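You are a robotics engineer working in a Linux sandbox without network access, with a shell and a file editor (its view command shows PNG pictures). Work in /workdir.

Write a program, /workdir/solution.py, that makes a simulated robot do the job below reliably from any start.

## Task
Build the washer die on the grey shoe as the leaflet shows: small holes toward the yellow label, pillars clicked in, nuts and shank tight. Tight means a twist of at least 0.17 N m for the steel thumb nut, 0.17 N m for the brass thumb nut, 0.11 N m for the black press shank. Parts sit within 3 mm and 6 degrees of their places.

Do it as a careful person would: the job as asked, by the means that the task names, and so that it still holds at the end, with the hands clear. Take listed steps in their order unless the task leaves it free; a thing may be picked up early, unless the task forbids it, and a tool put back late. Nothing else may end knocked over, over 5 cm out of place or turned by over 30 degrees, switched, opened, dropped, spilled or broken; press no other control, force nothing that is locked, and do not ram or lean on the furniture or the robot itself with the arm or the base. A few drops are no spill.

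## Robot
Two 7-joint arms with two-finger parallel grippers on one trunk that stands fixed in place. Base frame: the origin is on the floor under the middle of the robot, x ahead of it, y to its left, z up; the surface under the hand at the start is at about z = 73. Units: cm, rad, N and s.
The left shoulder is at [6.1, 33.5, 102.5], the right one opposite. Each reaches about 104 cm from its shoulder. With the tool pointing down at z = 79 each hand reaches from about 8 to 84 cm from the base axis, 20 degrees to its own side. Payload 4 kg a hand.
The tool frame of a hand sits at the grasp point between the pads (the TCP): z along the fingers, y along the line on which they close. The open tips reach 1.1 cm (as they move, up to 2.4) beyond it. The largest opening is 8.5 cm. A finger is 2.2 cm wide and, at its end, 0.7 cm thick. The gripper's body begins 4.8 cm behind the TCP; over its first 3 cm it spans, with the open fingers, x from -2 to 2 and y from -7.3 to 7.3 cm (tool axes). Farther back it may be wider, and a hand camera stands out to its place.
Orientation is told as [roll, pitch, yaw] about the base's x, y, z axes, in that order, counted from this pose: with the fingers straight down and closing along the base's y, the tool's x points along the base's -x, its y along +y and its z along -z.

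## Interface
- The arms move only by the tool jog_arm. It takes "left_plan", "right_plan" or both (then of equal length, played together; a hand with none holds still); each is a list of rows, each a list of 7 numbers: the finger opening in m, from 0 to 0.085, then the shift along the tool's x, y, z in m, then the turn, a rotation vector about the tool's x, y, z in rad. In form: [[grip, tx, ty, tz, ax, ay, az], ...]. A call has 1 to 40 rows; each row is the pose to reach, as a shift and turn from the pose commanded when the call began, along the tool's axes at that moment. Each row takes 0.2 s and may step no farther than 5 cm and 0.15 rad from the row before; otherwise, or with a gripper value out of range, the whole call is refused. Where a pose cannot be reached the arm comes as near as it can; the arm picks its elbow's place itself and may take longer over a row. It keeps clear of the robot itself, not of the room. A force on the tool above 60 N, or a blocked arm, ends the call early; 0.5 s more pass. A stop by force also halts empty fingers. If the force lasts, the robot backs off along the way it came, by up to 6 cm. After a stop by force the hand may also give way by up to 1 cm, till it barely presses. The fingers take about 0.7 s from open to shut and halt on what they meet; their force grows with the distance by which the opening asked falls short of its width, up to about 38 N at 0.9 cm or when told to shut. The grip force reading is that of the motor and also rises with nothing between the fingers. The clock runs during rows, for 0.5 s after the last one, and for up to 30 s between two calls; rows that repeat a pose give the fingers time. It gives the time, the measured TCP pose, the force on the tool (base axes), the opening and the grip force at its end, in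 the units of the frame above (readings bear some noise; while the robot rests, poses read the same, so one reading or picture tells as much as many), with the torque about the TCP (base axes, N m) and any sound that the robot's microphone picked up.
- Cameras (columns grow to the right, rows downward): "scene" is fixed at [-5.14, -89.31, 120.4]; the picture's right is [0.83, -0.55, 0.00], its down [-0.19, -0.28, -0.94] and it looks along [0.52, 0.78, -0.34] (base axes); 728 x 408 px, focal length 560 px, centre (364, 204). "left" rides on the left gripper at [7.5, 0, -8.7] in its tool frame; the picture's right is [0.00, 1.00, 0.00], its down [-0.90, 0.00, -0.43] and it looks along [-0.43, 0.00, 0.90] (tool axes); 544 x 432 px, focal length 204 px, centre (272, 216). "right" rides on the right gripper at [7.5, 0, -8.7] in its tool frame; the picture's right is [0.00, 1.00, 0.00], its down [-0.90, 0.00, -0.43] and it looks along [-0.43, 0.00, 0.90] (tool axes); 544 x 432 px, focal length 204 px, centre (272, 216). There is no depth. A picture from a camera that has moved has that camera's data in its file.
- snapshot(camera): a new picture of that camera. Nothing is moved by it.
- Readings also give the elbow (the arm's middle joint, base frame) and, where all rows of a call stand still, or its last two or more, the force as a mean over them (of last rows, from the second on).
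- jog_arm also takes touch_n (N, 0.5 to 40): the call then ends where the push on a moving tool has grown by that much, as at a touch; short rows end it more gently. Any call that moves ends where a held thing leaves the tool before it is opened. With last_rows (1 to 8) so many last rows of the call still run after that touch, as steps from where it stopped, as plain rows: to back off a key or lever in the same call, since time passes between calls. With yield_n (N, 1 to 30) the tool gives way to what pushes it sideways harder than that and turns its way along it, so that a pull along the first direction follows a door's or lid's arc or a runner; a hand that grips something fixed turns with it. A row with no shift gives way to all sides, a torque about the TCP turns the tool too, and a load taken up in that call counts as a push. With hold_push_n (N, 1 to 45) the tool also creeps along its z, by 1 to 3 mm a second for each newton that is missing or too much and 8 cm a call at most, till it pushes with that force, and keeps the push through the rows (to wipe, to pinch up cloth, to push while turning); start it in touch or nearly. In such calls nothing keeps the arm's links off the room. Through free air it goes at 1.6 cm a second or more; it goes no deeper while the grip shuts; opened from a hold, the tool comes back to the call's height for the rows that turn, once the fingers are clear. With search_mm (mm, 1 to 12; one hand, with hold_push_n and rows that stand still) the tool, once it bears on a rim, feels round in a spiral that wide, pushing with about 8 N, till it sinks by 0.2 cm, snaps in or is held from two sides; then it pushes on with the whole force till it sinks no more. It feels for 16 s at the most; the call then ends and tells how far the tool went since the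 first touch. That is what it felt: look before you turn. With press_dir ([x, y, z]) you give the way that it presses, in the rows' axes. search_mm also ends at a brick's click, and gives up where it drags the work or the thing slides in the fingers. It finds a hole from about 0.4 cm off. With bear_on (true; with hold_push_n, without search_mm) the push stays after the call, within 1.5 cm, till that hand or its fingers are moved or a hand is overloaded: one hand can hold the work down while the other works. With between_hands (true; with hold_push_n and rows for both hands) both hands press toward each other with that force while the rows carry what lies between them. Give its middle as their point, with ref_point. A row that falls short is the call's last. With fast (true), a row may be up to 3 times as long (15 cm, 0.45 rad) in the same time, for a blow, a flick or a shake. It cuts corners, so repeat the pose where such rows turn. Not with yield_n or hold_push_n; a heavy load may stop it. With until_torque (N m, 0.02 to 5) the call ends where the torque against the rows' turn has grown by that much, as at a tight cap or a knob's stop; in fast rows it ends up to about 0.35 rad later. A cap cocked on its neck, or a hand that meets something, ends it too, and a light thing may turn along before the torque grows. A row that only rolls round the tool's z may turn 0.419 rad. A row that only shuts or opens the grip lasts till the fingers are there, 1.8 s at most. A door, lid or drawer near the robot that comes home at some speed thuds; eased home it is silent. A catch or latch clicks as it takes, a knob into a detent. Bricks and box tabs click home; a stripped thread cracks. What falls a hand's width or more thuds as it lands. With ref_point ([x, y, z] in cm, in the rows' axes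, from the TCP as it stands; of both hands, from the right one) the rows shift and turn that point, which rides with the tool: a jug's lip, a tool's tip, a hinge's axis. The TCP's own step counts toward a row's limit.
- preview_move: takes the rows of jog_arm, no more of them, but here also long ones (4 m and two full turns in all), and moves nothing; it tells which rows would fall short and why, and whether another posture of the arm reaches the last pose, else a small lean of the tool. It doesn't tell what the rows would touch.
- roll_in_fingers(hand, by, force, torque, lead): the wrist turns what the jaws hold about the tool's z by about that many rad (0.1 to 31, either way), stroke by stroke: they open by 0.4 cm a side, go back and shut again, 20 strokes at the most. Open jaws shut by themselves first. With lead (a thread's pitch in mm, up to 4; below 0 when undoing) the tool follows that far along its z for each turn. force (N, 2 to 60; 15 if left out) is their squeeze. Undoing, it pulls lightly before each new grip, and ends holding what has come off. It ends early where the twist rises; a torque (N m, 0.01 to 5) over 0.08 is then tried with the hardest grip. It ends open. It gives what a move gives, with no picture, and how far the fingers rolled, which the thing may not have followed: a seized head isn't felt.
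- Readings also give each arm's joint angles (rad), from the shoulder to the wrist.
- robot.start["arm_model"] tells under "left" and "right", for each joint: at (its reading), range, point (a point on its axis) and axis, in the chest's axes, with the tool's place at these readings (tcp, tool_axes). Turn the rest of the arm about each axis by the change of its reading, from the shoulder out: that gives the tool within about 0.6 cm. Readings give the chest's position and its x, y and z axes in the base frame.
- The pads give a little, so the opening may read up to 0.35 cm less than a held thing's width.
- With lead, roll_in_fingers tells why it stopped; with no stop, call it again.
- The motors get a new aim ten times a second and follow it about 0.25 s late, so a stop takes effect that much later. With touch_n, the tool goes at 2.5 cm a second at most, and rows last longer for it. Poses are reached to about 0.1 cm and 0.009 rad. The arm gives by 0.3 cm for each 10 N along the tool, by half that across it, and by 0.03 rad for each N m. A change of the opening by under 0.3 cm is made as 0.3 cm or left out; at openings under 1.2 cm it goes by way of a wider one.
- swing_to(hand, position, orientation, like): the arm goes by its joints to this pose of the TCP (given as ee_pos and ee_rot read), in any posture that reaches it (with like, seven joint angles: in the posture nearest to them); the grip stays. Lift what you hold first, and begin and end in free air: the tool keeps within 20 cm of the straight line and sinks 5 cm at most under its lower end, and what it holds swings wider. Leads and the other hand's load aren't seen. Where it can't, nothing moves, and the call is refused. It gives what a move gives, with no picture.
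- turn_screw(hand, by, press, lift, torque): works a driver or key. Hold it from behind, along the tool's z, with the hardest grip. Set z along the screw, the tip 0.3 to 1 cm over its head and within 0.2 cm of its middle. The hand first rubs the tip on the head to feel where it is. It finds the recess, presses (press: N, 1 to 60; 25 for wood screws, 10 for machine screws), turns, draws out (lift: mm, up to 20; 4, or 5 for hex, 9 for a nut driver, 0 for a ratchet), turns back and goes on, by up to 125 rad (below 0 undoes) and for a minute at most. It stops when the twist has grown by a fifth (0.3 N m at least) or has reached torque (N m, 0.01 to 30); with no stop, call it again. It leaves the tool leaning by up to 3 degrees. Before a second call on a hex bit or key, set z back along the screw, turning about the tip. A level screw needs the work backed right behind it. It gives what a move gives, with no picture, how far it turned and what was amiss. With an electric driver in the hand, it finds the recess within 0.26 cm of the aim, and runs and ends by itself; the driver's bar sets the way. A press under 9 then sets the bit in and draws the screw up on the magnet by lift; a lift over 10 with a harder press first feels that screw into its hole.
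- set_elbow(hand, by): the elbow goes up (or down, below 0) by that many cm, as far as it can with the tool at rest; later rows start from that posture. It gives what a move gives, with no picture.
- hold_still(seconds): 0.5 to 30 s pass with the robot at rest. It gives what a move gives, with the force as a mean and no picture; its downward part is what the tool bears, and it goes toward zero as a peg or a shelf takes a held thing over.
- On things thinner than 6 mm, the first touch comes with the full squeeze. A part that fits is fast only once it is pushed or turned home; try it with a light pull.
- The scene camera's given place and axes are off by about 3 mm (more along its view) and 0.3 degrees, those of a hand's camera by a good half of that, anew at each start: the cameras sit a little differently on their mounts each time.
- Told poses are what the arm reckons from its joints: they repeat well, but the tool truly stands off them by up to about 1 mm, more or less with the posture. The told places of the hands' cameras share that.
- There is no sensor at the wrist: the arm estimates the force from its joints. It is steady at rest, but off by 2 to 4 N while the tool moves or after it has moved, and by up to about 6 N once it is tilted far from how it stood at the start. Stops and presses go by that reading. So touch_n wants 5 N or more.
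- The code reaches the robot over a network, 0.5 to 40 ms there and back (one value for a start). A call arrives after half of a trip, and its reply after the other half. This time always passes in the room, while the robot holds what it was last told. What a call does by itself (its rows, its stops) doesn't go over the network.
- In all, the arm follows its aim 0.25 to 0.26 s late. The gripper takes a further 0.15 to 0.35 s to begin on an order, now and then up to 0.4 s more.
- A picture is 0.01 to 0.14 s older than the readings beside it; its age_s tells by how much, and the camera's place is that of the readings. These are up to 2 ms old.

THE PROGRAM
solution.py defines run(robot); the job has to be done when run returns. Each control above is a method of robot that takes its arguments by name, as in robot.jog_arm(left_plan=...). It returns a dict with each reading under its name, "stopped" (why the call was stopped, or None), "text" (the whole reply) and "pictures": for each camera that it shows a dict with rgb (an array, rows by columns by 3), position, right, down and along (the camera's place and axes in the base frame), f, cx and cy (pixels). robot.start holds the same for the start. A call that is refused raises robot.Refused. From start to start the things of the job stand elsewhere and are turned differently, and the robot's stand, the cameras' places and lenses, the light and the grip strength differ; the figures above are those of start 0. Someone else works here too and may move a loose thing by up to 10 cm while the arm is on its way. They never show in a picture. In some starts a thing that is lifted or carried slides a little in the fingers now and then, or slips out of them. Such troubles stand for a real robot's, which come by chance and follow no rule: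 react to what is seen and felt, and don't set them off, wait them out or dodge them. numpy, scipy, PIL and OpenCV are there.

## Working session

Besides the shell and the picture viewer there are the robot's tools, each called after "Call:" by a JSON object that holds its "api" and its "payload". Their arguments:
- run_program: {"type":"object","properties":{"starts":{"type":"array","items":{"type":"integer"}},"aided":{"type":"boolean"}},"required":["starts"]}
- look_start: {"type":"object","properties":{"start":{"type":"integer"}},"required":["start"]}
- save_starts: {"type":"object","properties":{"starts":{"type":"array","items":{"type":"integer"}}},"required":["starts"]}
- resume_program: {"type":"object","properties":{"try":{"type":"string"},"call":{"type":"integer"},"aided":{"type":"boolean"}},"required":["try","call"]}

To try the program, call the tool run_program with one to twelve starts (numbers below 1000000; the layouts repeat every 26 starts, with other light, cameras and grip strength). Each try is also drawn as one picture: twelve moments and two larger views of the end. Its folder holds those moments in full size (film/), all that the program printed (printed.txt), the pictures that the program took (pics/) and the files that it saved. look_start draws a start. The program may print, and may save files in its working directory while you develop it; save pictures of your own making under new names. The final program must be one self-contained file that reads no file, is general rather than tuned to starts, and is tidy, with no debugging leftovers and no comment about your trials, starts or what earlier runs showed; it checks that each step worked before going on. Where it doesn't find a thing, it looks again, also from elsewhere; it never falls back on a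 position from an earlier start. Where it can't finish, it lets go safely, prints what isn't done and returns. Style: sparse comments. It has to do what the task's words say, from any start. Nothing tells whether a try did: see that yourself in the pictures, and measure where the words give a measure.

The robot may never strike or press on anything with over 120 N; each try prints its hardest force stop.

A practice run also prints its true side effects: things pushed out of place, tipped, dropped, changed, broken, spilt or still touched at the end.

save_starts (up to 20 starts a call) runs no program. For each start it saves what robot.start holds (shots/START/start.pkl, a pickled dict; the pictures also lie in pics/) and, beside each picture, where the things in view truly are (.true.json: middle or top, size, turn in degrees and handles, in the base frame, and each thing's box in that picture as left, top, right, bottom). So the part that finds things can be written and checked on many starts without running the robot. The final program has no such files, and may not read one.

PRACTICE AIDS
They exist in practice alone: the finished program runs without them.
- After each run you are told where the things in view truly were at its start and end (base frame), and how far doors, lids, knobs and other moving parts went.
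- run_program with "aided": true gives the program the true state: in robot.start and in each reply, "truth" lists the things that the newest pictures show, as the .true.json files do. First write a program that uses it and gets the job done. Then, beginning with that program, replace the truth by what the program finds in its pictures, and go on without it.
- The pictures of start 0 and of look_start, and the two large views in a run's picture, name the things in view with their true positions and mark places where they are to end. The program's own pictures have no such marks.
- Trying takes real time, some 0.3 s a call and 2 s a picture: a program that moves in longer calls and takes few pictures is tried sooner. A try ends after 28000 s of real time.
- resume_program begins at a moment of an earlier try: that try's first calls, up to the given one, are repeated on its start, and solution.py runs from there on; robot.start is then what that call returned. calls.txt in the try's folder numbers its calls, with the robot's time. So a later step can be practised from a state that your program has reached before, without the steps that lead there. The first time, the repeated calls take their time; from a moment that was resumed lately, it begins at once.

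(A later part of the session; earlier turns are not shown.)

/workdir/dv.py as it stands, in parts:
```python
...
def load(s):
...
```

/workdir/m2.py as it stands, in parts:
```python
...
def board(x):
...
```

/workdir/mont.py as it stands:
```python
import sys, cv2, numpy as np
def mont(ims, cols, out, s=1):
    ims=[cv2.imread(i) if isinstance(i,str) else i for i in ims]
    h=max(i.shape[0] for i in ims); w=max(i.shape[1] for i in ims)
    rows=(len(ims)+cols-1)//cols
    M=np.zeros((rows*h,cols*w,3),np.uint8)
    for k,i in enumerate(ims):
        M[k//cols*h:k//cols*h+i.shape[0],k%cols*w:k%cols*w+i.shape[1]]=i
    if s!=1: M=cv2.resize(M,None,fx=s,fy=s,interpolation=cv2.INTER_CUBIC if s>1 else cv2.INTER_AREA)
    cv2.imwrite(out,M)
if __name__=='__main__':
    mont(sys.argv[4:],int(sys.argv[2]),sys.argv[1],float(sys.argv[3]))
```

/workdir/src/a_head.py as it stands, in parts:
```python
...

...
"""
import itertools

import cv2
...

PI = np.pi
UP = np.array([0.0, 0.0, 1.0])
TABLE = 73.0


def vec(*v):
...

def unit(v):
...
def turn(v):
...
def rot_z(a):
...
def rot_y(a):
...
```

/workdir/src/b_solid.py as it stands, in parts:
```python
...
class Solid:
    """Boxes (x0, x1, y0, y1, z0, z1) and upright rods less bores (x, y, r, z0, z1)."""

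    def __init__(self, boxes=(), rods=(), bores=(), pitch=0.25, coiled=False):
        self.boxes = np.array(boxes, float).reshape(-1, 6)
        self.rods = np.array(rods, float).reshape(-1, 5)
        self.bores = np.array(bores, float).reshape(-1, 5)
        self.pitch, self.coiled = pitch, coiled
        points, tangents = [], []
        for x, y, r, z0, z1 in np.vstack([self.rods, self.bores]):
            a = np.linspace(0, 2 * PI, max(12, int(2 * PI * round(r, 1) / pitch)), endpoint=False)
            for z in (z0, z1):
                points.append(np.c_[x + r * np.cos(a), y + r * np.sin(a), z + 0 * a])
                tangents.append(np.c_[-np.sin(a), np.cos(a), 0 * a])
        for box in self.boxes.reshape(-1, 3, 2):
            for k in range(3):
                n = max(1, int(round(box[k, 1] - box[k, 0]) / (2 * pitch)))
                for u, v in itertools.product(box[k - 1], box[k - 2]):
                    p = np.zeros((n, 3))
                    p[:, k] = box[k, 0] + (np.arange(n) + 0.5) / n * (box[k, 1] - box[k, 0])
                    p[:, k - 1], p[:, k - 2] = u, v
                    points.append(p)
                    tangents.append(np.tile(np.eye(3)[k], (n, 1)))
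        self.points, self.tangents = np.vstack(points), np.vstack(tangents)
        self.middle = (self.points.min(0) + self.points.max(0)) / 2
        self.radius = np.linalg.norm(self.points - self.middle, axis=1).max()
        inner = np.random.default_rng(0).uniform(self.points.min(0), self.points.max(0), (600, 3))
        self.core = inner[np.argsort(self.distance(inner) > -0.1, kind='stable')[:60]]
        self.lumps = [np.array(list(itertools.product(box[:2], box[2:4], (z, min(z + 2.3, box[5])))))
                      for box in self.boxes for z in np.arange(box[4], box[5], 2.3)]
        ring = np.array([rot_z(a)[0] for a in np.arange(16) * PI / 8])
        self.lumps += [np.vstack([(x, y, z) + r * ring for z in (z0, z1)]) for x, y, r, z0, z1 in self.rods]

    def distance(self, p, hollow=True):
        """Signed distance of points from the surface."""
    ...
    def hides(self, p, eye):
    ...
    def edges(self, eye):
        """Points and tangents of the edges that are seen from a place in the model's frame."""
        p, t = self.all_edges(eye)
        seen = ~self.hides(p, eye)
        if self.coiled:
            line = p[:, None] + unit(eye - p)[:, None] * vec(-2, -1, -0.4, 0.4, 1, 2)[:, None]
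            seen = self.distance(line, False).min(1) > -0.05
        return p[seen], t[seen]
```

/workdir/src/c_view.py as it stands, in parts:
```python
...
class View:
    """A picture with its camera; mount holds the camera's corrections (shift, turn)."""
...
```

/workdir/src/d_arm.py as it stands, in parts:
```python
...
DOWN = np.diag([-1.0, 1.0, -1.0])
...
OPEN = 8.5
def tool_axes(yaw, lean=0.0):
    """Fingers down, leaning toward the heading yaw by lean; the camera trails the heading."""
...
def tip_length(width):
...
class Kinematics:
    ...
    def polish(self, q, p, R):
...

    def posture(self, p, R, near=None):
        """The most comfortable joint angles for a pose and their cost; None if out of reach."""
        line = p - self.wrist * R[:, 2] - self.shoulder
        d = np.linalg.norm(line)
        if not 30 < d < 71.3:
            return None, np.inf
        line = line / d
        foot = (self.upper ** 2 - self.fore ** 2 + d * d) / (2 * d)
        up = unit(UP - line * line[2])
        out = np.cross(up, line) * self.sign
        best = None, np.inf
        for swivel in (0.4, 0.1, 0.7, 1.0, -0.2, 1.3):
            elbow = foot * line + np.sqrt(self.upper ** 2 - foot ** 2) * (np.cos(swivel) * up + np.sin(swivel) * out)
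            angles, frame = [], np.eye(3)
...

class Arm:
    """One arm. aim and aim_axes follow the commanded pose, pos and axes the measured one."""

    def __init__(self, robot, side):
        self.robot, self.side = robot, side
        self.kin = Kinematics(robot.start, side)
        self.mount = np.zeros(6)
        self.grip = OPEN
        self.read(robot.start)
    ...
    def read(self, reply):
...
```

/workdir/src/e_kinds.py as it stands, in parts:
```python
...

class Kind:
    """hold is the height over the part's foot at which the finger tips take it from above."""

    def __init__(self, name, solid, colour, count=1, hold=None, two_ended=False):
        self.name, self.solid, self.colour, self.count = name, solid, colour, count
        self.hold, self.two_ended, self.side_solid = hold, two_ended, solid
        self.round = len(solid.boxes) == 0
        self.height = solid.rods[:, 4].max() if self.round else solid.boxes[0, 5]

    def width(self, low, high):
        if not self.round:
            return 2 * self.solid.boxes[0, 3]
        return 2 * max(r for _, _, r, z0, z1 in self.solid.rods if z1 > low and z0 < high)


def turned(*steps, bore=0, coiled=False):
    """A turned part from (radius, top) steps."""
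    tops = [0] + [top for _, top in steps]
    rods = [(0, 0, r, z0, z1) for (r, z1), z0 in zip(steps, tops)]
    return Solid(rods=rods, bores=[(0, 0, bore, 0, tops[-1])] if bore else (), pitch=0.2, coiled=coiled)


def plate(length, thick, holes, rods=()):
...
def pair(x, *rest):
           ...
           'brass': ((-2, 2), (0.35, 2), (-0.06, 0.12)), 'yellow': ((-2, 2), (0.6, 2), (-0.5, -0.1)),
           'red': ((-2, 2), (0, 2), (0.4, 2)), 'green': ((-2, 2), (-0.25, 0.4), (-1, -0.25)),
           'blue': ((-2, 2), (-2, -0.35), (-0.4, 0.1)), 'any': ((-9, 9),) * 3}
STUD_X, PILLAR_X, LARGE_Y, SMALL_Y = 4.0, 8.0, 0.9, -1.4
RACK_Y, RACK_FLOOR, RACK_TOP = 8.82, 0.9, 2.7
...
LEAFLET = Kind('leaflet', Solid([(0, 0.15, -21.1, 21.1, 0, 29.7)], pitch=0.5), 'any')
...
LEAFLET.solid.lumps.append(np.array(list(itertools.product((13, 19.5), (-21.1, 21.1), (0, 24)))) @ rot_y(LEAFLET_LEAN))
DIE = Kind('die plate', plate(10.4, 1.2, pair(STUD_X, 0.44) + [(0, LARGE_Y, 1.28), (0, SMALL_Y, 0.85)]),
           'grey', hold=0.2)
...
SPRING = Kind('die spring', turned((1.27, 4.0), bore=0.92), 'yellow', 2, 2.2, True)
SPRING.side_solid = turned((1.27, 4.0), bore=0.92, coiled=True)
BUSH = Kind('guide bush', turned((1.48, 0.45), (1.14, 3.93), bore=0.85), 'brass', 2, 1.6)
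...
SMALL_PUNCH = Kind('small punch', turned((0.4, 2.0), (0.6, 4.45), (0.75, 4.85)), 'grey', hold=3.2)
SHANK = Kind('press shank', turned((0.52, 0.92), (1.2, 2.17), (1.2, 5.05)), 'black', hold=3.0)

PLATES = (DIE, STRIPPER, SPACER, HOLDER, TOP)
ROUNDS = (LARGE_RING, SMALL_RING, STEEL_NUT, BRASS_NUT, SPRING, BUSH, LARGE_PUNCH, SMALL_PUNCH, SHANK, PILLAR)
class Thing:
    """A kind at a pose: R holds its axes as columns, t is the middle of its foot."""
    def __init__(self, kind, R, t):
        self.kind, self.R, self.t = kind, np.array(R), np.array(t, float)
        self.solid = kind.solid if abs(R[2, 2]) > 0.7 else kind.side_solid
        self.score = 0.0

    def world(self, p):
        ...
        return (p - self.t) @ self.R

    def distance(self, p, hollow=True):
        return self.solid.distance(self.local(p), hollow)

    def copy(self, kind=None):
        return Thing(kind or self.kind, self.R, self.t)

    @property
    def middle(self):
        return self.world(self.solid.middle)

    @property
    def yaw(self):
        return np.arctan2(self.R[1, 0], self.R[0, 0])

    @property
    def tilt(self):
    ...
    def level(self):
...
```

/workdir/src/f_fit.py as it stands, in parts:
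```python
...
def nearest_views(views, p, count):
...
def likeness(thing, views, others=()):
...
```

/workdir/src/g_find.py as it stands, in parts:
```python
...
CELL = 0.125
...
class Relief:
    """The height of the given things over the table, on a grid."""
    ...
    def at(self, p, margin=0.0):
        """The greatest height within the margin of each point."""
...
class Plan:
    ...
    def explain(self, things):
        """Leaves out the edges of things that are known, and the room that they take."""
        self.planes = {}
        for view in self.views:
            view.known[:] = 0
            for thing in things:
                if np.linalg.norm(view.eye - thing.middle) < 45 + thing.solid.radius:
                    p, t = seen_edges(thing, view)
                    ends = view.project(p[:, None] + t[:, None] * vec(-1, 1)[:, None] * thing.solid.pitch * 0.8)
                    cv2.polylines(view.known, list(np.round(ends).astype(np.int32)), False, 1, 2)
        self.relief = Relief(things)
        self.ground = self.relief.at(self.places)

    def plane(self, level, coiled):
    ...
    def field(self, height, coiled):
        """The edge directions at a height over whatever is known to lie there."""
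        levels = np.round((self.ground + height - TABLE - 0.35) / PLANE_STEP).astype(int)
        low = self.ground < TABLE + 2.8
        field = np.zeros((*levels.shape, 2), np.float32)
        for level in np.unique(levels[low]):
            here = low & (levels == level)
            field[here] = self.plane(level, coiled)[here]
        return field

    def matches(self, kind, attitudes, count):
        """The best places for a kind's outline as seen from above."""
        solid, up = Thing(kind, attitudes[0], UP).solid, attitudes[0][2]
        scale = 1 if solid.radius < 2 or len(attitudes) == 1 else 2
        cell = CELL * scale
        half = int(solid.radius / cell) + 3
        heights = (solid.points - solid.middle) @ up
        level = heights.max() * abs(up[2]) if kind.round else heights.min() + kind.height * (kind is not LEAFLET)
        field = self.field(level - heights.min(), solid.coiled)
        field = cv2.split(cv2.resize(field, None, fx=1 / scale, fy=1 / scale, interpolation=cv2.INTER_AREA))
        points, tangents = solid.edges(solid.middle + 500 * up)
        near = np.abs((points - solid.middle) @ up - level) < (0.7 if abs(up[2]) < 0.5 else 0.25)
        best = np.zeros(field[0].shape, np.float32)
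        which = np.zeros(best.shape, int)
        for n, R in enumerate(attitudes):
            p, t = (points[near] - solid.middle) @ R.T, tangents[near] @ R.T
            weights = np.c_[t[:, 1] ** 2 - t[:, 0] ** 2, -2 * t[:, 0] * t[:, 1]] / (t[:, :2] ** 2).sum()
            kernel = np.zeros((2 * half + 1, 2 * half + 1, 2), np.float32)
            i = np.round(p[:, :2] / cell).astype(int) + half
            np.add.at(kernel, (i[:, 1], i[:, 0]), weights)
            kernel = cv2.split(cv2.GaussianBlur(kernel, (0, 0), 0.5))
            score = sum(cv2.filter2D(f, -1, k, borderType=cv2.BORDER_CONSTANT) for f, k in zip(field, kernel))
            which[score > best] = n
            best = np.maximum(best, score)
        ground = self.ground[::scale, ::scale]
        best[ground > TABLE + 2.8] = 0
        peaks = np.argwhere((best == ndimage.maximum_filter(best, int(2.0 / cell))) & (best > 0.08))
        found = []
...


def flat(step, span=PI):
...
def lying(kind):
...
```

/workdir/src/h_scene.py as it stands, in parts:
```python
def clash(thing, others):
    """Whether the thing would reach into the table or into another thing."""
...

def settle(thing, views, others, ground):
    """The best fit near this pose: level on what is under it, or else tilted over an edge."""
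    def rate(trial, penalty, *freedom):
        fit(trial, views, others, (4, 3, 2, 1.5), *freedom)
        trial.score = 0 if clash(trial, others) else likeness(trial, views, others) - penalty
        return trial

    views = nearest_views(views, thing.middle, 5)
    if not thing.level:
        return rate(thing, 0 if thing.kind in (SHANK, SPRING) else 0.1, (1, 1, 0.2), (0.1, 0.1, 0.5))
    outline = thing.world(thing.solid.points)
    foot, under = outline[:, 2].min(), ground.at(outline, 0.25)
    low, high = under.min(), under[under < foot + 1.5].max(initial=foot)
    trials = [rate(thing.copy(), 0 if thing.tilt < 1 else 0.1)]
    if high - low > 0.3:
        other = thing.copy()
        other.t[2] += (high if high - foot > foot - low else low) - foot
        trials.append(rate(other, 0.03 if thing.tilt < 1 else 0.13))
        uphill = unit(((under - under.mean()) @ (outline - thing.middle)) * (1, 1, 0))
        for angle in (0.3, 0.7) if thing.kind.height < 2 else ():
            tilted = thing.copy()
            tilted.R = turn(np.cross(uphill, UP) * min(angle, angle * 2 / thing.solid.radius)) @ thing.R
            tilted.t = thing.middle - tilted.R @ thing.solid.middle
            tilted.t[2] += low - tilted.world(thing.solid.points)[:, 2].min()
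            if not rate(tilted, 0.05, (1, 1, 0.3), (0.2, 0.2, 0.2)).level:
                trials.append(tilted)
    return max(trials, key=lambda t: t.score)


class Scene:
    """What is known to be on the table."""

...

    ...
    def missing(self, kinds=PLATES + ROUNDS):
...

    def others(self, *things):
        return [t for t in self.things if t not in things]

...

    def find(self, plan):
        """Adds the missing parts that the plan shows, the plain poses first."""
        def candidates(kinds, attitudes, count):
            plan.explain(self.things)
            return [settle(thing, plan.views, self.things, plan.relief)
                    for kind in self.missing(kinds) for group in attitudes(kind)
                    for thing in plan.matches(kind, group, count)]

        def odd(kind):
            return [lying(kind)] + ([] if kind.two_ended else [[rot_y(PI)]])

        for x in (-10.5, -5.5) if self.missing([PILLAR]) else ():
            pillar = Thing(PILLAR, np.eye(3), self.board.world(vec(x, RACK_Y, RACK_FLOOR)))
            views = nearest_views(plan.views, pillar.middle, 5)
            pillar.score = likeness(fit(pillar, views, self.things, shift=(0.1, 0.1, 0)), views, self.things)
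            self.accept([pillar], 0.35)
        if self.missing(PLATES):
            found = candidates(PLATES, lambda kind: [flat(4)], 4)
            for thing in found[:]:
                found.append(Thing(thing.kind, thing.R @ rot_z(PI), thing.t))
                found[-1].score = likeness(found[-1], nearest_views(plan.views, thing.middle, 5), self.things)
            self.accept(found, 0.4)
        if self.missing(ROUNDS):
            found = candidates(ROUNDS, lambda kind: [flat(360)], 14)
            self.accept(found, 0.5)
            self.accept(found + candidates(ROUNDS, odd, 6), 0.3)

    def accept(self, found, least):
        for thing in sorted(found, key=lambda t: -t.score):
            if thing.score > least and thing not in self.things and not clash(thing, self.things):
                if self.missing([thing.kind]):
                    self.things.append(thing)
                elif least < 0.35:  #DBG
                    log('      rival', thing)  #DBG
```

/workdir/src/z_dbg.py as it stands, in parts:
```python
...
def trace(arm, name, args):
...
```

View /workdir/v/a.png

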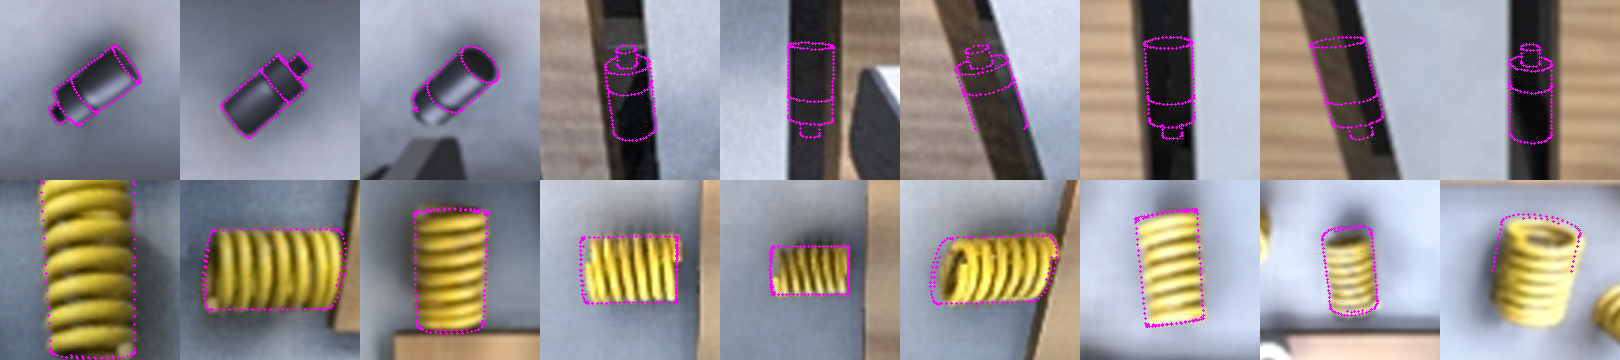

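```bash
cd /workdir && python3 - <<'EOF'
p='src/b_solid.py'; s=open(p).read()
s=s.replace("pitch=0.25, coiled=False):","pitch=0.25, outline=False, coiled=False):").replace("self.pitch, self.coiled = pitch, coiled","self.pitch, self.outline, self.coiled = pitch, outline, coiled")
s=s.replace("""        seen = ~self.hides(p, eye)
        if self.coiled:
            line = p[:, None] + unit(eye - p)[:, None] * vec(-2, -1, -0.4, 0.4, 1, 2)[:, None]
            seen = self.distance(line, False).min(1) > -0.05
""","""        if self.outline:
            line = p[:, None] + unit(eye - p)[:, None] * vec(-2, -1, -0.4, 0.4, 1, 2)[:, None]
            seen = self.distance(line, False).min(1) > -0.04
        else:
            seen = ~self.hides(p, eye)
""")
open(p,'w').write(s)
p='src/e_kinds.py'; s=open(p).read()
s=s.replace("def turned(*steps, bore=0, coiled=False):","def turned(*steps, bore=0):").replace(", pitch=0.2, coiled=coiled)",", pitch=0.2)")
s=s.replace("SPRING.side_solid = turned((1.27, 4.0), bore=0.92, coiled=True)","SPRING.side_solid = Solid(rods=[(0, 0, 1.22, 0.1, 3.9)], pitch=0.2, outline=True, coiled=True)")
s=s.replace("""        self.hold, self.two_ended, self.side_solid = hold, two_ended, solid
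        self.round = len(solid.boxes) == 0
""","""        self.hold, self.two_ended = hold, two_ended
        self.round = len(solid.boxes) == 0
        self.side_solid = Solid(rods=solid.rods, pitch=0.2, outline=True) if self.round else solid
""")
s=s.replace("turned((0.52, 0.92), (1.2, 2.17), (1.2, 5.05))","turned((0.52, 0.92), (1.2, 5.05))")
open(p,'w').write(s)
p='src/g_find.py'; s=open(p).read()
s=s.replace("""        half = int(solid.radius / cell) + 3
""","")
s=s.replace("""        best = np.zeros(field[0].shape, np.float32)
""","""        points, tangents = points[near] - solid.middle, tangents[near]
        share = np.full(len(points), 1 / ((tangents @ attitudes[0].T)[:, :2] ** 2).sum())
        if solid.outline:
            # A straight edge that runs on past both ends is no such part.
            side, step = tangents[:, 2] > 0.5, UP * (kind.height + 0.5)
            points = np.vstack([points, points[side] + step, points[side] - step])
            tangents = np.vstack([tangents, tangents[side], tangents[side]])
            share = np.r_[share, -0.4 * share[side], -0.4 * share[side]]
        half = int(np.linalg.norm(points, axis=1).max() / cell) + 3
        best = np.zeros(field[0].shape, np.float32)
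""")
s=s.replace("""            p, t = (points[near] - solid.middle) @ R.T, tangents[near] @ R.T
            weights = np.c_[t[:, 1] ** 2 - t[:, 0] ** 2, -2 * t[:, 0] * t[:, 1]] / (t[:, :2] ** 2).sum()
""","""            p, t = points @ R.T, tangents @ R.T
            weights = np.c_[t[:, 1] ** 2 - t[:, 0] ** 2, -2 * t[:, 0] * t[:, 1]] * share[:, None]
""")
open(p,'w').write(s)
p='src/h_scene.py'; s=open(p).read()
a=s.index("def settle("); b=s.index("class Scene")
s=s[:a]+'''def settle(thing, views, others, ground):
    """The best fit near this pose: flat on what is under it, or else tilted over an edge."""
    def rate(trial, penalty, *freedom):
        fit(trial, views, others, (4, 3, 2, 1.5), *freedom)
        trial.score = 0 if clash(trial, others) else likeness(trial, views, others) - penalty - unusual
        return trial

    views = nearest_views(views, thing.middle, 5)
    unusual = 0 if thing.tilt < 1 or thing.kind in (SHANK, SPRING) else 0.1
    outline = thing.world(thing.solid.points)
    foot, under = outline[:, 2].min(), ground.at(outline, 0.25)
    under = np.where(under < foot + 1.5, under, foot)
    low, high = under.min(), under.max()
    trials = [rate(thing.copy(), 0)]
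    if high - low > 0.3 and trials[0].score + clash(trials[0], others) > 0.1:
        other = thing.copy()
        other.t[2] += (high if high - foot > foot - low else low) - foot
        trials.append(rate(other, 0.03))
        axis = np.cross(unit(((under - under.mean()) @ (outline - thing.middle)) * (1, 1, 0)), UP)
        for angle in (0.3, 0.7) if thing.kind.height < 2 or not thing.level else ():
            tilted = thing.copy()
            tilted.R = turn(axis * min(angle, angle * 1.7 / thing.solid.radius)) @ thing.R
            tilted.t = thing.middle - tilted.R @ thing.solid.middle
            tilted.t[2] += low - tilted.world(thing.solid.points)[:, 2].min()
            rate(tilted, 0.06, (1, 1, 0.1), (0.05, 0.05, 0.2))
            if abs(tilted.tilt - thing.tilt) > 0.07:
                trials.append(tilted)
    return max(trials, key=lambda t: t.score)


'''+s[b:]
s=s.replace("pillar.score = likeness(fit(pillar, views, self.things, shift=(0.1, 0.1, 0)), views, self.things)\n            self.accept([pillar], 0.35)","pillar.score = likeness(fit(pillar, views, self.things, shift=(0.1, 0.1, 0)), views, self.things)\n            self.accept([pillar], 0.2)")
s=s.replace("elif least < 0.35:  #DBG","elif 0.25 < least < 0.35:  #DBG")
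open(p,'w').write(s)
EOF
export OMP_NUM_THREADS=1 OPENBLAS_NUM_THREADS=1; (python3 t4.py 0 1 2 3 4 5 6 > v/o1.txt 2>&1 & python3 t4.py 7 8 9 10 11 12 > v/o2.txt 2>&1; wait); cat v/o1.txt v/o2.txt | cut -c1-230 | grep -v 'truth \[\]'; python3 -c "
import pickle
from mont import mont
ims=[]
for s in range(13): ims+=pickle.load(open(f'v/scene{s}.pkl','rb'))[2]
mont(ims,10,'v/a.png')"
```

```text
START 0
      rival <small die ring [ 65.63 -41.02  74.5 ] tilt 0 yaw 0.0 s 0.54>
True missing [] [48.3s]
START 1
      rival <small die ring [ 56.81 -24.53  74.5 ] tilt 0 yaw 0.0 s 0.52>
True missing [] [45.6s]
START 2
True missing ['brass thumb nut'] [46.1s]
    <guide pillar [70.21 -6.96 78.9 ] tilt 0 yaw -1.0 s 0.37> err [ 0.01 -0.06 -0.  ] tilt 0 dyaw 0.0
START 3
      rival <small die ring [ 76.47 -46.97  73.6 ] tilt 0 yaw 0.0 s 0.48>
True missing [] [47.3s]
START 4
      rival <small die ring [ 78.85 -17.04  73.6 ] tilt 0 yaw 0.0 s 0.46>
      rival <small die ring [52.59  2.29 74.4 ] tilt 0 yaw -0.0 s 0.37>
True missing [] [47.3s]
START 5
True missing ['small punch'] [51.3s]
   unmatched truth [('small round punch', [53.3, -11.7, 76.3], 0)]
START 6
      rival <small punch [ 52.85 -17.98  75.42] tilt 0 yaw 0.0 s 0.37>
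      rival <steel thumb nut [98.47  6.77 74.2 ] tilt 90 yaw 159.1 s 0.35>
True missing [] [50.4s]
    <guide pillar [ 69.91 -24.98  78.9 ] tilt 0 yaw -1.7 s 0.40> err [-0.09  0.02 -0.  ] tilt 0 dyaw 0.0
    <small punch [ 69.96 -17.66  75.42] tilt 0 yaw 0.0 s 0.41> err [-0.04 -0.16  0.02] tilt 0 dyaw 0.0
START 7
True missing [] [47.6s]
    <large die ring [63.37 -3.23 73.97] tilt 33 yaw 0.3 s 0.62> err [ 0.07 -0.03 -0.23] tilt 34 dyaw 0.0
START 8
      rival <small die ring [ 95.61 -34.07  73.6 ] tilt 0 yaw -0.0 s 0.54>
      rival <brass thumb nut [ 67.34 -48.24  73.7 ] tilt 0 yaw -0.0 s 0.34>
True missing [] [48.6s]
START 9
      rival <small die ring [66.3  -2.43 73.6 ] tilt 0 yaw -0.0 s 0.43>
True missing [] [43.1s]
    <spacer plate [69.4 10.6 73.4] tilt 0 yaw 99.2 s 0.47> err [-0.  0.  0.] tilt 0 dyaw -179.8
START 10
      rival <small die ring [ 62.96 -28.61  74.5 ] tilt 0 yaw -0.0 s 0.43>
      rival <small punch [56.51  6.62 75.42] tilt 0 yaw -0.0 s 0.38>
True missing ['press shank'] [51.9s]
   unmatched truth [('small round punch', [56.5, 6.6, 75.4], 0)]
START 11
      rival <small die ring [ 82.48 -17.04  73.6 ] tilt 0 yaw 0.0 s 0.45>
True missing [] [43.9s]
    <guide pillar [ 69.96 -14.9   78.9 ] tilt 0 yaw -1.5 s 0.41> err [-0.04  0.1  -0.  ] tilt 0 dyaw 0.0
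START 12
      rival <small die ring [69.51 -6.96 73.6 ] tilt 0 yaw -0.0 s 0.48>
True missing [] [49.2s]
```

View /workdir/v/a.png

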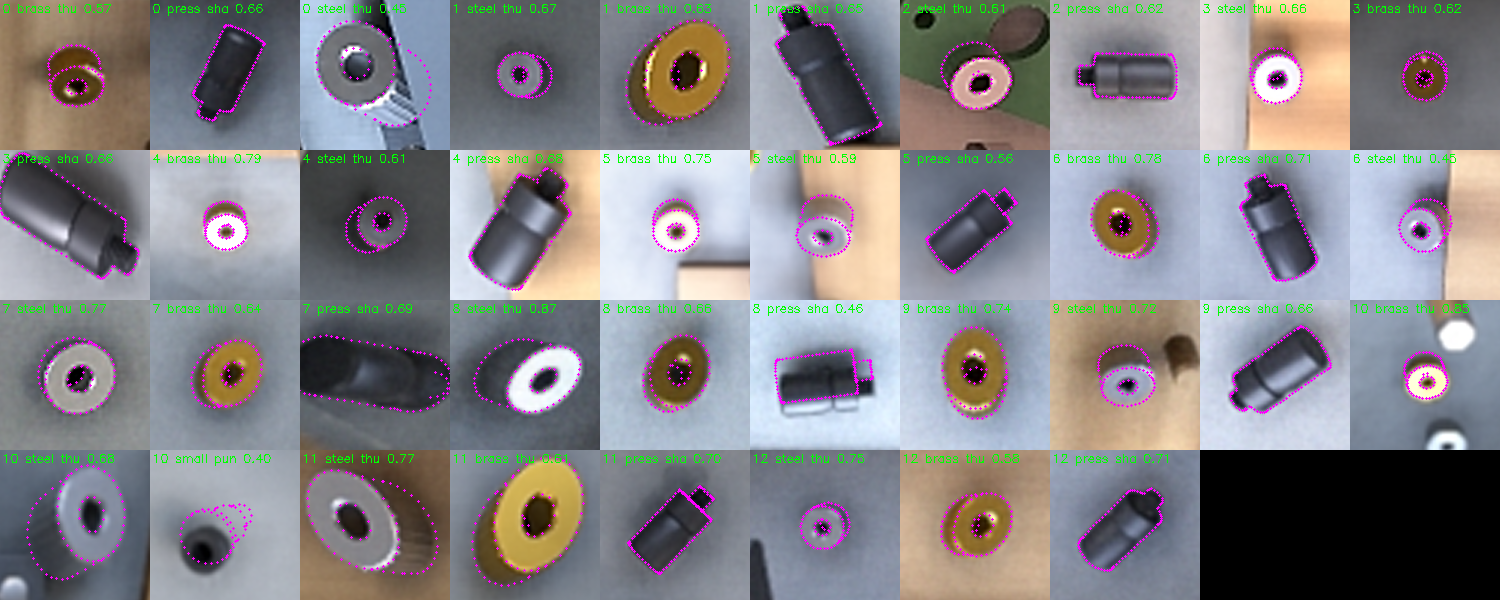

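```bash
cd /workdir && python3 - <<'EOF'
p='src/e_kinds.py'; s=open(p).read()
a=s.index('class Kind:'); b=s.index('def turned(')
s=s[:a]+'''class Kind:
    """hold: height over the foot at which the finger tips take the part; slant: how far the hand may lean in fitting it."""

    def __init__(self, name, solid, colour, count=1, hold=0.2, slant=0.0, two_ended=False):
        self.name, self.solid, self.colour, self.count = name, solid, colour, count
        self.hold, self.slant, self.two_ended = hold, slant, two_ended
        self.round = len(solid.boxes) == 0
        self.side_solid = Solid(rods=solid.rods, pitch=0.2, outline=True) if self.round else solid
        self.height = solid.rods[:, 4].max() if self.round else solid.boxes[0, 5]


'''+s[b:]
a=s.index('DIE = Kind('); b=s.index('PLATES =')
s=s[:a]+'''DIE = Kind('die plate', plate(10.4, 1.2, pair(STUD_X, 0.44) + [(0, LARGE_Y, 1.28), (0, SMALL_Y, 0.85)]), 'grey')
STRIPPER = Kind('stripper plate',
                plate(10.4, 1.0, pair(STUD_X, 0.44) + [(0, LARGE_Y, 0.98), (0, SMALL_Y, 0.49)]), 'blue')
SPACER = Kind('spacer plate',
              plate(10.4, 0.8, pair(STUD_X, 0.44) + [(0, LARGE_Y, 1.3), (0, -1.46, 0.85)]), 'green', hold=0.16)
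HOLDER = Kind('punch plate', plate(20, 1.2, pair(PILLAR_X, 1.19) + [(0, LARGE_Y, 0.93), (0, SMALL_Y, 0.63)],
                                   pair(STUD_X, 0.39, 1.2, 4.2)), 'grey')
TOP = Kind('top plate', plate(20, 1.2, pair(PILLAR_X, 1.19) + pair(STUD_X, 0.44) + [(0, 0, 0.62)]), 'red')
LARGE_RING = Kind('large die ring', turned((1.25, 1.2), bore=0.89), 'black', 1, 0.55, two_ended=True)
SMALL_RING = Kind('small die ring', turned((0.8, 1.2), bore=0.4), 'black', 1, 0.55, two_ended=True)
STEEL_NUT = Kind('steel thumb nut', turned((1.2, 1.4), bore=0.44), 'grey', 2, 0.35, two_ended=True)
BRASS_NUT = Kind('brass thumb nut', turned((1.2, 1.4), bore=0.44), 'gold', 2, 0.5, two_ended=True)
PILLAR = Kind('guide pillar', turned((0.8, 10)), 'any', 2, 6.5, 0.8, True)
SPRING = Kind('die spring', turned((1.27, 4.0), bore=0.92), 'yellow', 2, 2.1, 0.55, True)
SPRING.side_solid = Solid(rods=[(0, 0, 1.22, 0.1, 3.9)], pitch=0.2, outline=True, coiled=True)
BUSH = Kind('guide bush', turned((1.48, 0.45), (1.14, 3.93), bore=0.85), 'brass', 2, 1.6, 0.55)
LARGE_PUNCH = Kind('large punch', turned((0.9, 4.45), (1.2, 4.85)), 'grey', 1, 3.9, 0.3)
SMALL_PUNCH = Kind('small punch', turned((0.4, 2.0), (0.6, 4.45), (0.75, 4.85)), 'grey', 1, 3.9, 0.8)
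SHANK = Kind('press shank', turned((0.52, 0.92), (1.2, 5.05)), 'black', 1, 3.0)

'''+s[b:]
s=s.replace("'red': ((-2, 2), (0, 2)","'gold': ((-2, 2), (0.35, 2), (-0.2, 0.15)),\n           'red': ((-2, 2), (0, 2)")
s=s.replace("        self.score = 0.0\n","        self.score, self.fitted = 0.0, False\n")
s=s.replace('''    @property
    def middle(self):''','''    def spun(self, angle):
        return Thing(self.kind, self.R @ rot_z(angle), self.t)

    def reversed(self):
        return Thing(self.kind, self.R @ rot_y(PI), self.world(UP * self.kind.height))

    @property
    def middle(self):''')
open(p,'w').write(s)

p='src/g_find.py'; s=open(p).read()
s=s.replace("""        self.relief = Relief(things)
        self.ground = self.relief.at(self.places)
""","""        self.relief = Relief([t for t in things if not t.kind.round and t.kind is not LEAFLET])
        self.ground = self.relief.at(self.places)
        self.free = Relief(things).at(self.places) < self.ground + 0.3
""")
s=s.replace("        low = self.ground < TABLE + 2.8\n","").replace("np.unique(levels[low])","np.unique(levels[self.free])").replace("here = low & (levels == level)","here = self.free & (levels == level)")
s=s.replace("        best[ground > TABLE + 2.8] = 0\n","        best *= self.free[::scale, ::scale]\n")
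open(p,'w').write(s)

p='src/d_arm.py'; s=open(p).read()
a=s.index('class Arm:')
s=s[:a]+'''class Trouble(Exception):
    """A step went wrong in a way that a new attempt may mend."""


class Slipped(Trouble):
    pass


class Arm:
    """One arm. aim and aim_axes follow the commanded pose, pos and axes the measured one."""

    def __init__(self, robot, side):
        self.robot, self.side = robot, side
        self.kin = Kinematics(robot.start, side)
        self.mount = np.zeros(6)
        self.grip, self.load, self.clicks = OPEN, None, 0
        self.read(robot.start)
        self.aim, self.aim_axes = self.pos.copy(), self.axes.copy()

    def read(self, reply):
        def get(key):
            return np.array(reply[f'{self.side}_{key}'], float)
        self.pos, self.force, self.joints = get('ee_pos'), get('force'), get('joint angles')
        self.axes = Rotation.from_euler('xyz', get('ee_rot')).as_matrix() @ DOWN
        self.width, self.squeeze = float(get('width')), float(get('finger_force'))
        self.stopped, self.text = reply['stopped'], reply['text']

    def call(self, name, p, R, **args):
        """Makes a call that is meant to end at a pose."""
        self.read(getattr(self.robot, name)(**args))
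        trace(self, name, args)  #DBG
        self.clicks += 'snap' in self.text or 'click' in self.text
        self.aim = np.where(np.abs(self.pos - p) > 0.2, self.pos, p)
        self.aim_axes = R if np.abs(self.axes - R).max() < 0.03 else self.axes
        if self.load and self.width < self.load.width - 0.6:
            raise Slipped(f'the {self.load.kind.name} slipped out')

    def move(self, p=None, R=None, grip=None, step=2.0, rest=0, **options):
        """Straight move; True if nothing stopped it."""
        p = self.aim if p is None else np.array(p, float)
        R = self.aim_axes if R is None else R
        self.grip = self.grip if grip is None else float(np.clip(grip, 0, OPEN))
        shift = (p - self.aim) @ self.aim_axes
        spin = Rotation.from_matrix(self.aim_axes.T @ R).as_rotvec()
        n = int(min(40 - rest, np.ceil(max(np.linalg.norm(shift) / step, np.linalg.norm(spin) / 0.1, 0.1))))
        rows = [[self.grip / 100, *(np.r_[shift / 100, spin] * k / n).tolist()] for k in range(1, n + 1)]
        self.call('jog_arm', p, R, **{self.side + '_plan': rows + rows[-1:] * rest}, **options)
        return not self.stopped

    def lift(self, by, step=2.0):
        return self.move(self.aim + UP * by, step=step)

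    def lower(self, z, step=0.25, force=6):
        """Goes down to a height; False if it meets something, felt twice at the same place."""
        last = None
        for _ in range(5):
            if self.move(vec(*self.aim[:2], z), step=step, touch_n=force) or self.pos[2] < z + 0.08:
                return True
            if last is not None and self.pos[2] > last - 0.15:
                break
            last = self.pos[2]
        return False

    def fingers(self, width):
        self.move(grip=width, rest=1)

    def swing(self, p, R, q):
        rpy = Rotation.from_matrix(R @ DOWN).as_euler('xyz')
        try:
            self.call('swing_to', p, R, hand=self.side, position=p.tolist(), orientation=rpy.tolist(), like=q.tolist())
        except self.robot.Refused as refusal:
            raise Trouble(f'the {self.side} arm cannot go there: {refusal}')
        if np.linalg.norm(self.pos - p) > 1.0:
            raise Trouble(f'the {self.side} arm was stopped on its way')

    def legs(self, p0, q0, p1, R1, q1, depth=3):
        """Splits a swing into as many legs as keep the tool near the straight line."""
        tcp, tool = self.kin.forward((q0 + q1) / 2)[:2]
        middle = (p0 + p1) / 2
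        off = tcp - middle
        if depth == 0 or (-0.8 < off[2] < 3 and np.linalg.norm(off) < 6):
            return [(p1, R1, q1)]
        q = self.kin.polish((q0 + q1) / 2, middle, tool)
        if np.linalg.norm(self.kin.forward(q)[0] - middle) > 0.3 or not self.kin.within(q):
            return [(p1, R1, q1)]
        return self.legs(p0, q0, middle, tool, q, depth - 1) + self.legs(middle, q, p1, R1, q1, depth - 1)

    def press(self, force, search=0, rows=3):
        options = {'search_mm': search} if search else {}
        self.move(rest=rows - 1, hold_push_n=force, press_dir=(-UP @ self.aim_axes).tolist(), **options)
        self.aim = self.pos.copy()

    def roll(self, by, **options):
        self.call('roll_in_fingers', self.aim, self.aim_axes, hand=self.side, by=by, **options)
        self.grip = self.width

    def look(self):
        picture = self.robot.snapshot(camera=self.side)['pictures'][self.side]
        rows, columns = np.indices(np.shape(picture['rgb'])[:2])
        fingers = (rows > 240) & (np.abs(columns - picture['cx']) > 8 * self.width - 1)
        view = View(picture, self.mount, fingers | (rows > 345))
        note_view(self, view, picture)  #DBG
        return view


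'''
s=s.replace('''    def posture(self''','''    def within(self, q):
        return bool(np.all((q > self.range[:, 0] + 0.05) & (q < self.range[:, 1] - 0.05)))

    def reaches(self, p, R):
        return 30 < np.linalg.norm(p - self.wrist * R[:, 2] - self.shoulder) < 71.3

    def posture(self''')
s=s.replace("        if not 30 < d < 71.3:\n","        if not self.reaches(p, R):\n")
open(p,'w').write(s)

p='src/h_scene.py'; s=open(p).read()
a=s.index("    def find(self, plan):")
s=s[:a]+'''    def find(self, plan):
        """Adds the missing parts that the plan shows, the plain poses first; gives all candidates."""
        def candidates(kinds, attitudes, count):
            plan.explain(self.things)
            count = max(3, int(count * min(1.0, plan.size.prod() * CELL ** 2 / 4000)))
            return [settle(thing, plan.views, self.things, plan.relief)
                    for kind in self.missing(kinds) for group in attitudes(kind)
                    for thing in plan.matches(kind, group, count)]

        def odd(kind):
            return [lying(kind)] + ([] if kind.two_ended else [[rot_y(PI)]])

        found = []
        for x in (-10.5, -5.5) if self.missing([PILLAR]) else ():
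            pillar = Thing(PILLAR, np.eye(3), self.board.world(vec(x, RACK_Y, RACK_FLOOR)))
            views = nearest_views(plan.views, pillar.middle, 5)
            pillar.score = likeness(fit(pillar, views, self.things, shift=(0.1, 0.1, 0)), views, self.things)
            self.accept([pillar], 0.3)
            found.append(pillar)
        if self.missing(PLATES):
            found += [face_holes(t, plan.views, self.things) for t in candidates(PLATES, lambda kind: [flat(4)], 4)]
            self.accept(found, 0.4)
        if self.missing(ROUNDS):
            found += candidates(ROUNDS, lambda kind: [flat(360)], 14)
            self.accept(found, 0.5)
        if self.missing(ROUNDS):
            found += candidates(ROUNDS, odd, 6)
            self.accept(found, 0.3)
        for view in plan.views:
            view.known[:] = 0
        return found

    def accept(self, found, least):
        for thing in sorted(found, key=lambda t: -t.score):
            if thing.score > least and thing not in self.things and self.missing([thing.kind]):
                if not clash(thing, self.things):
                    self.things.append(thing)


'''
s=s.replace('''class Scene:''','''def face_holes(thing, views, others):
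    """A plate or its half-turned twin, whichever has its holes where the pictures do."""
    views = nearest_views(views, thing.middle, 5)
    twin = fit(thing.spun(PI), views, others, (2, 1.5))
    twin.score = thing.score + likeness(twin, views, others) - likeness(thing, views, others)
    return twin if twin.score > thing.score else thing


class Scene:''')
s=s.replace('''    def others(self''','''    def loose(self):
        return [t for t in self.things if t.kind in PLATES + ROUNDS and not t.fitted]

    def others(self''')
open(p,'w').write(s)
EOF
cat > src/i_grasp.py <<'EOF'
# ---------------------------------------------------------------- grasps

SPINS = np.arange(24) * PI / 12
MOST_LEAN = 1.0


def box_points(box, pitch):
    sides = [np.linspace(a, b, int(np.ceil(abs(b - a) / pitch)) + 1) for a, b in np.reshape(box, (3, 2))]
    p = np.stack(np.meshgrid(*sides), -1).reshape(-1, 3)
    return p[((p == p.min(0)) | (p == p.max(0))).any(1)]


@functools.lru_cache(None)
def hand_points(width):
    """Points on the fingers and on the rest of the hand, in the tool's frame."""
    y, tip = width / 2, tip_length(width)
    fingers = [(-1.1, 1.1, y, y + 0.7, tip - 0.6, tip), (-1.1, 1.1, y, y + 1.3, tip - 3.9, tip - 0.6)]
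    body = [(-1.4, 1.4, y + 0.5, y + 3.1, tip - 5.5, tip - 3.9), (-1.9, 1.9, 0, y / 2 + 5, -7.8, -4.8),
            (-1.9, 1.9, 4, 7.1, -9.8, -6.3), (-3.8, 3.8, 0, 3.8, -14, -7.8), (6.3, 9.9, 0, 2.3, -12, -8.1),
            (-5.3, -3, 0, 2, -12, -8.5)]
    wrist = [(-4.7, 4.7, 0, 4.7, -36, -14), (4.7, 8, 0, 4.5, -20, -16)]
    halves = ([box_points(b, 0.35) for b in fingers],
              [box_points(b, 0.9) for b in body] + [box_points(b, 2.4) for b in wrist])
    return [np.vstack(half + [p * (1, -1, 1) for p in half]) for half in halves]


def room(p, R, widths, relief):
    """The margin that the hand keeps when it comes straight down to a pose; 0 if it would touch."""
    fingers, body = (np.vstack([hand_points(round(w, 1))[k] for w in widths]) @ R.T + p for k in (0, 1))
    kept = 0
    for margin in (0.12, 0.35, 0.7):
        if (fingers[:, 2] < relief.at(fingers, margin) + 0.1).any():
            break
        if (body[:, 2] < relief.at(body, margin + 0.4) + 0.4).any():
            break
        kept = margin
    return kept


class Grasp:
    """The tool's pose in a part's frame, set by a point of the pads that lies on the part's axis."""

    def __init__(self, kind, slant, across, depth, height, cost, yaw=0.0):
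        self.kind, self.slant, self.across, self.cost = kind, slant, across, cost
        self.R = tool_axes(yaw, slant)
        self.width, self.contact = 5.4, 1.0
        if kind.round:
            z = np.arange(0.025, kind.height, 0.05)
            x, _, down = (np.outer(z - height, UP) @ self.R + (across, 0, -depth)).T
            radii = sum(r * ((z >= z0) & (z < z1)) for _, _, r, z0, z1 in kind.solid.rods)
            on_pads = (np.abs(x) < 1.1) & (down < 0) & (down > -3.7)
            self.width = 2 * radii[(np.abs(x) < 1.2) & (down < 0.1)].max(initial=0.4)
            self.contact = 0.05 * (on_pads & (2 * radii > self.width - 0.01)).sum()
        self.t = UP * height - self.R @ vec(across, 0, tip_length(self.width) - depth)

    def on(self, thing):
        return thing.world(self.t), thing.R @ self.R

    def part(self, p, R):
        """The part as it sits in a tool at this pose."""
        axes = R @ self.R.T
        return Thing(self.kind, axes, p - axes @ self.t)


@functools.lru_cache(None)
def grasps(kind):
    """All ways to hold a kind, the best first."""
    found = []
    if not kind.round:
        for yaw, slant, across in itertools.product((0, PI), (0, 0.2, -0.2, 0.35, -0.35), (0, 1, -1, 2, -2)):
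            height = kind.hold + (1.1 - across * np.sign(-slant)) * np.sin(abs(slant))
            found.append(Grasp(kind, slant, across, 0, height, 5 * abs(slant) + abs(across), yaw))
        return sorted(found, key=lambda g: g.cost)
    for across, rise in itertools.product((0, 0.35, -0.35, 0.7, -0.7), (0, 0.3, -0.3, -1.0)):
        if 0.15 <= kind.hold + rise <= kind.height - 0.35:
            found.append(Grasp(kind, 0, across, 0, kind.hold + rise, 3 * abs(across) + 2 * abs(rise)))
    pads = [(0.5, 0.3), (0.3, 0.7), (0, 0.3), (-0.3, 0.25), (-0.7, 0.25)]
    for slant, sign in itertools.product((0.25, 0.5, 0.68, 0.85, 1.2, PI / 2, 2.4), (1, -1)):
        for n, (forward, depth) in enumerate(pads):
            heights = [kind.hold + depth * np.cos(slant) + (1.1 - forward) * np.sin(slant), 0.62 * kind.height]
            for m, height in enumerate(heights if slant < 1 else [kind.height * (0.5 if slant < 2 else 0.35)]):
                cost = 0.5 + 2.5 * slant + 0.15 * n + 0.5 * m
                found.append(Grasp(kind, sign * slant, -sign * forward, depth, height, cost))
    for grasp in found:
        grasp.cost += 1.5 * max(0, 0.8 - grasp.contact)
    return sorted((g for g in found if g.contact > 0.29), key=lambda g: g.cost)


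def stances(thing):
    """The poses of a part that are the same to look at; in the first its y axis is level."""
    if not thing.kind.round:
        return [thing.spun(a) for a in ((0, PI) if thing.kind is TOP else (0,))]
    ends = [thing, thing.reversed()] if thing.kind.two_ended else [thing]
    ends = [t for t in ends if t.R[2, 2] > -0.5 or not t.kind.two_ended]
    return [t.spun(a + (np.arctan2(t.R[2, 1], t.R[2, 0]) if abs(t.R[2, 2]) < 0.999 else -t.yaw))
            for t in ends for a in SPINS]


def best_stance(arm, grasp, poses, relief, rise, play):
    """Of a part's poses the one at which the arm holds it best: cost, pose, room for the fingers."""
    best = np.inf, None, 0
    for pose in poses:
        p, R = grasp.on(pose)
        if R[2, 2] > -np.cos(MOST_LEAN) or abs(R[2, 1]) > 0.55:
            continue
        if not (arm.kin.reaches(p, R) and arm.kin.reaches(p + UP * rise, R)):
            continue
        margin, gap = max((room(p, R, (grasp.width, min(OPEN, grasp.width + gap)), relief) + 0.2 * gap, gap)
                          for gap in play)
        margin -= 0.2 * gap
        cost = 2.5 * (0.7 - margin) + 0.6 * (max(play) - gap) + 4 * abs(R[2, 1])
        if margin > 0.01 and cost < best[0]:
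            low, comfort = arm.kin.posture(p, R)
            high, more = arm.kin.posture(p + UP * rise, R, low)
            cost += 0.5 * (comfort + more)
            if cost < best[0] and np.abs(low - high).max() < 1.0:
                best = cost, pose, gap
    return best


EOF
sed -i 's/^import itertools/import functools\nimport itertools/' src/a_head.py
python3 - <<'EOF'
import glob
for f in sorted(glob.glob('/workdir/src/[a-i]*.py'))+['/workdir/src/z_dbg.py']: exec(open(f).read())
for k in (LARGE_RING,SHANK,SMALL_PUNCH,DIE):
    print(k.name,len(grasps(k)))
    for g in grasps(k)[:60:6]:
        f=hand_points(round(g.width,1))[0]@g.R.T+g.t
        print('   sl %.2f ac %.2f w %.2f c %.2f cost %.2f low %.2f'%(g.slant,g.across,g.width,g.contact,g.cost,f[:,2].min()))
EOF
```

```text
large die ring 100
   sl 0.00 ac 0.00 w 2.50 c 0.65 cost 0.23 low 0.55
   sl 0.00 ac 0.35 w 2.50 c 0.95 cost 1.65 low 0.25
   sl 0.25 ac -0.30 w 2.50 c 1.20 cost 1.77 low -0.28
   sl 0.25 ac 0.30 w 2.50 c 0.70 cost 2.23 low 0.30
   sl 0.00 ac 0.70 w 2.50 c 0.65 cost 2.32 low 0.55
   sl 0.50 ac -0.30 w 2.50 c 1.20 cost 2.40 low -0.54
   sl 0.00 ac 0.70 w 2.50 c 0.95 cost 2.70 low 0.25
   sl 0.50 ac 0.30 w 2.50 c 0.75 cost 2.78 low 0.14
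   sl 0.50 ac 0.70 w 2.50 c 0.75 cost 2.93 low 0.33
   sl 0.85 ac -0.50 w 2.50 c 0.90 cost 3.12 low -0.66
press shank 130
   sl 0.00 ac 0.00 w 2.40 c 2.05 cost 0.00 low 3.00
   sl -0.25 ac 0.50 w 2.40 c 1.90 cost 1.12 low 2.75
   sl -0.25 ac -0.30 w 2.40 c 1.70 cost 1.57 low 3.15
   sl 0.00 ac -0.35 w 2.40 c 2.35 cost 1.65 low 2.70
   sl -0.25 ac 0.30 w 2.40 c 2.65 cost 1.77 low 2.11
   sl 0.50 ac 0.00 w 2.40 c 1.60 cost 2.05 low 3.00
   sl 0.50 ac 0.30 w 2.40 c 1.45 cost 2.20 low 3.29
   sl 0.50 ac -0.50 w 2.40 c 1.60 cost 2.25 low 2.10
   sl 0.50 ac -0.30 w 2.40 c 2.45 cost 2.40 low 1.85
   sl 0.85 ac -0.50 w 2.40 c 1.25 cost 2.62 low 2.25
small punch 108
   sl 0.00 ac 0.00 w 1.50 c 0.40 cost 0.60 low 3.90
   sl -0.25 ac 0.50 w 1.50 c 0.40 cost 1.73 low 3.65
   sl -0.25 ac -0.30 w 1.50 c 0.40 cost 2.17 low 4.05
   sl 0.00 ac -0.35 w 1.50 c 0.40 cost 2.25 low 3.60
   sl -0.50 ac 0.50 w 1.50 c 0.40 cost 2.35 low 3.42
   sl -0.25 ac 0.00 w 1.50 c 0.40 cost 2.53 low 2.44
   sl 0.00 ac 0.70 w 1.50 c 0.40 cost 2.70 low 3.90
   sl 0.25 ac 0.70 w 1.50 c 0.40 cost 2.83 low 2.67
   sl 0.68 ac -0.30 w 1.50 c 0.40 cost 2.95 low 3.52
   sl 0.50 ac 0.00 w 1.50 c 0.40 cost 3.15 low 2.22
die plate 50
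   sl 0.00 ac 0.00 w 5.40 c 1.00 cost 0.00 low 0.20
   sl 0.00 ac 1.00 w 5.40 c 1.00 cost 1.00 low 0.20
   sl 0.35 ac 0.00 w 5.40 c 1.00 cost 1.75 low 0.20
   sl -0.20 ac 1.00 w 5.40 c 1.00 cost 2.00 low -0.20
   sl -0.20 ac 1.00 w 5.40 c 1.00 cost 2.00 low -0.20
   sl 0.35 ac 1.00 w 5.40 c 1.00 cost 2.75 low 0.89
   sl -0.20 ac 2.00 w 5.40 c 1.00 cost 3.00 low -0.59
   sl 0.35 ac 2.00 w 5.40 c 1.00 cost 3.75 low 1.57
   sl -0.35 ac 2.00 w 5.40 c 1.00 cost 3.75 low -1.17
```

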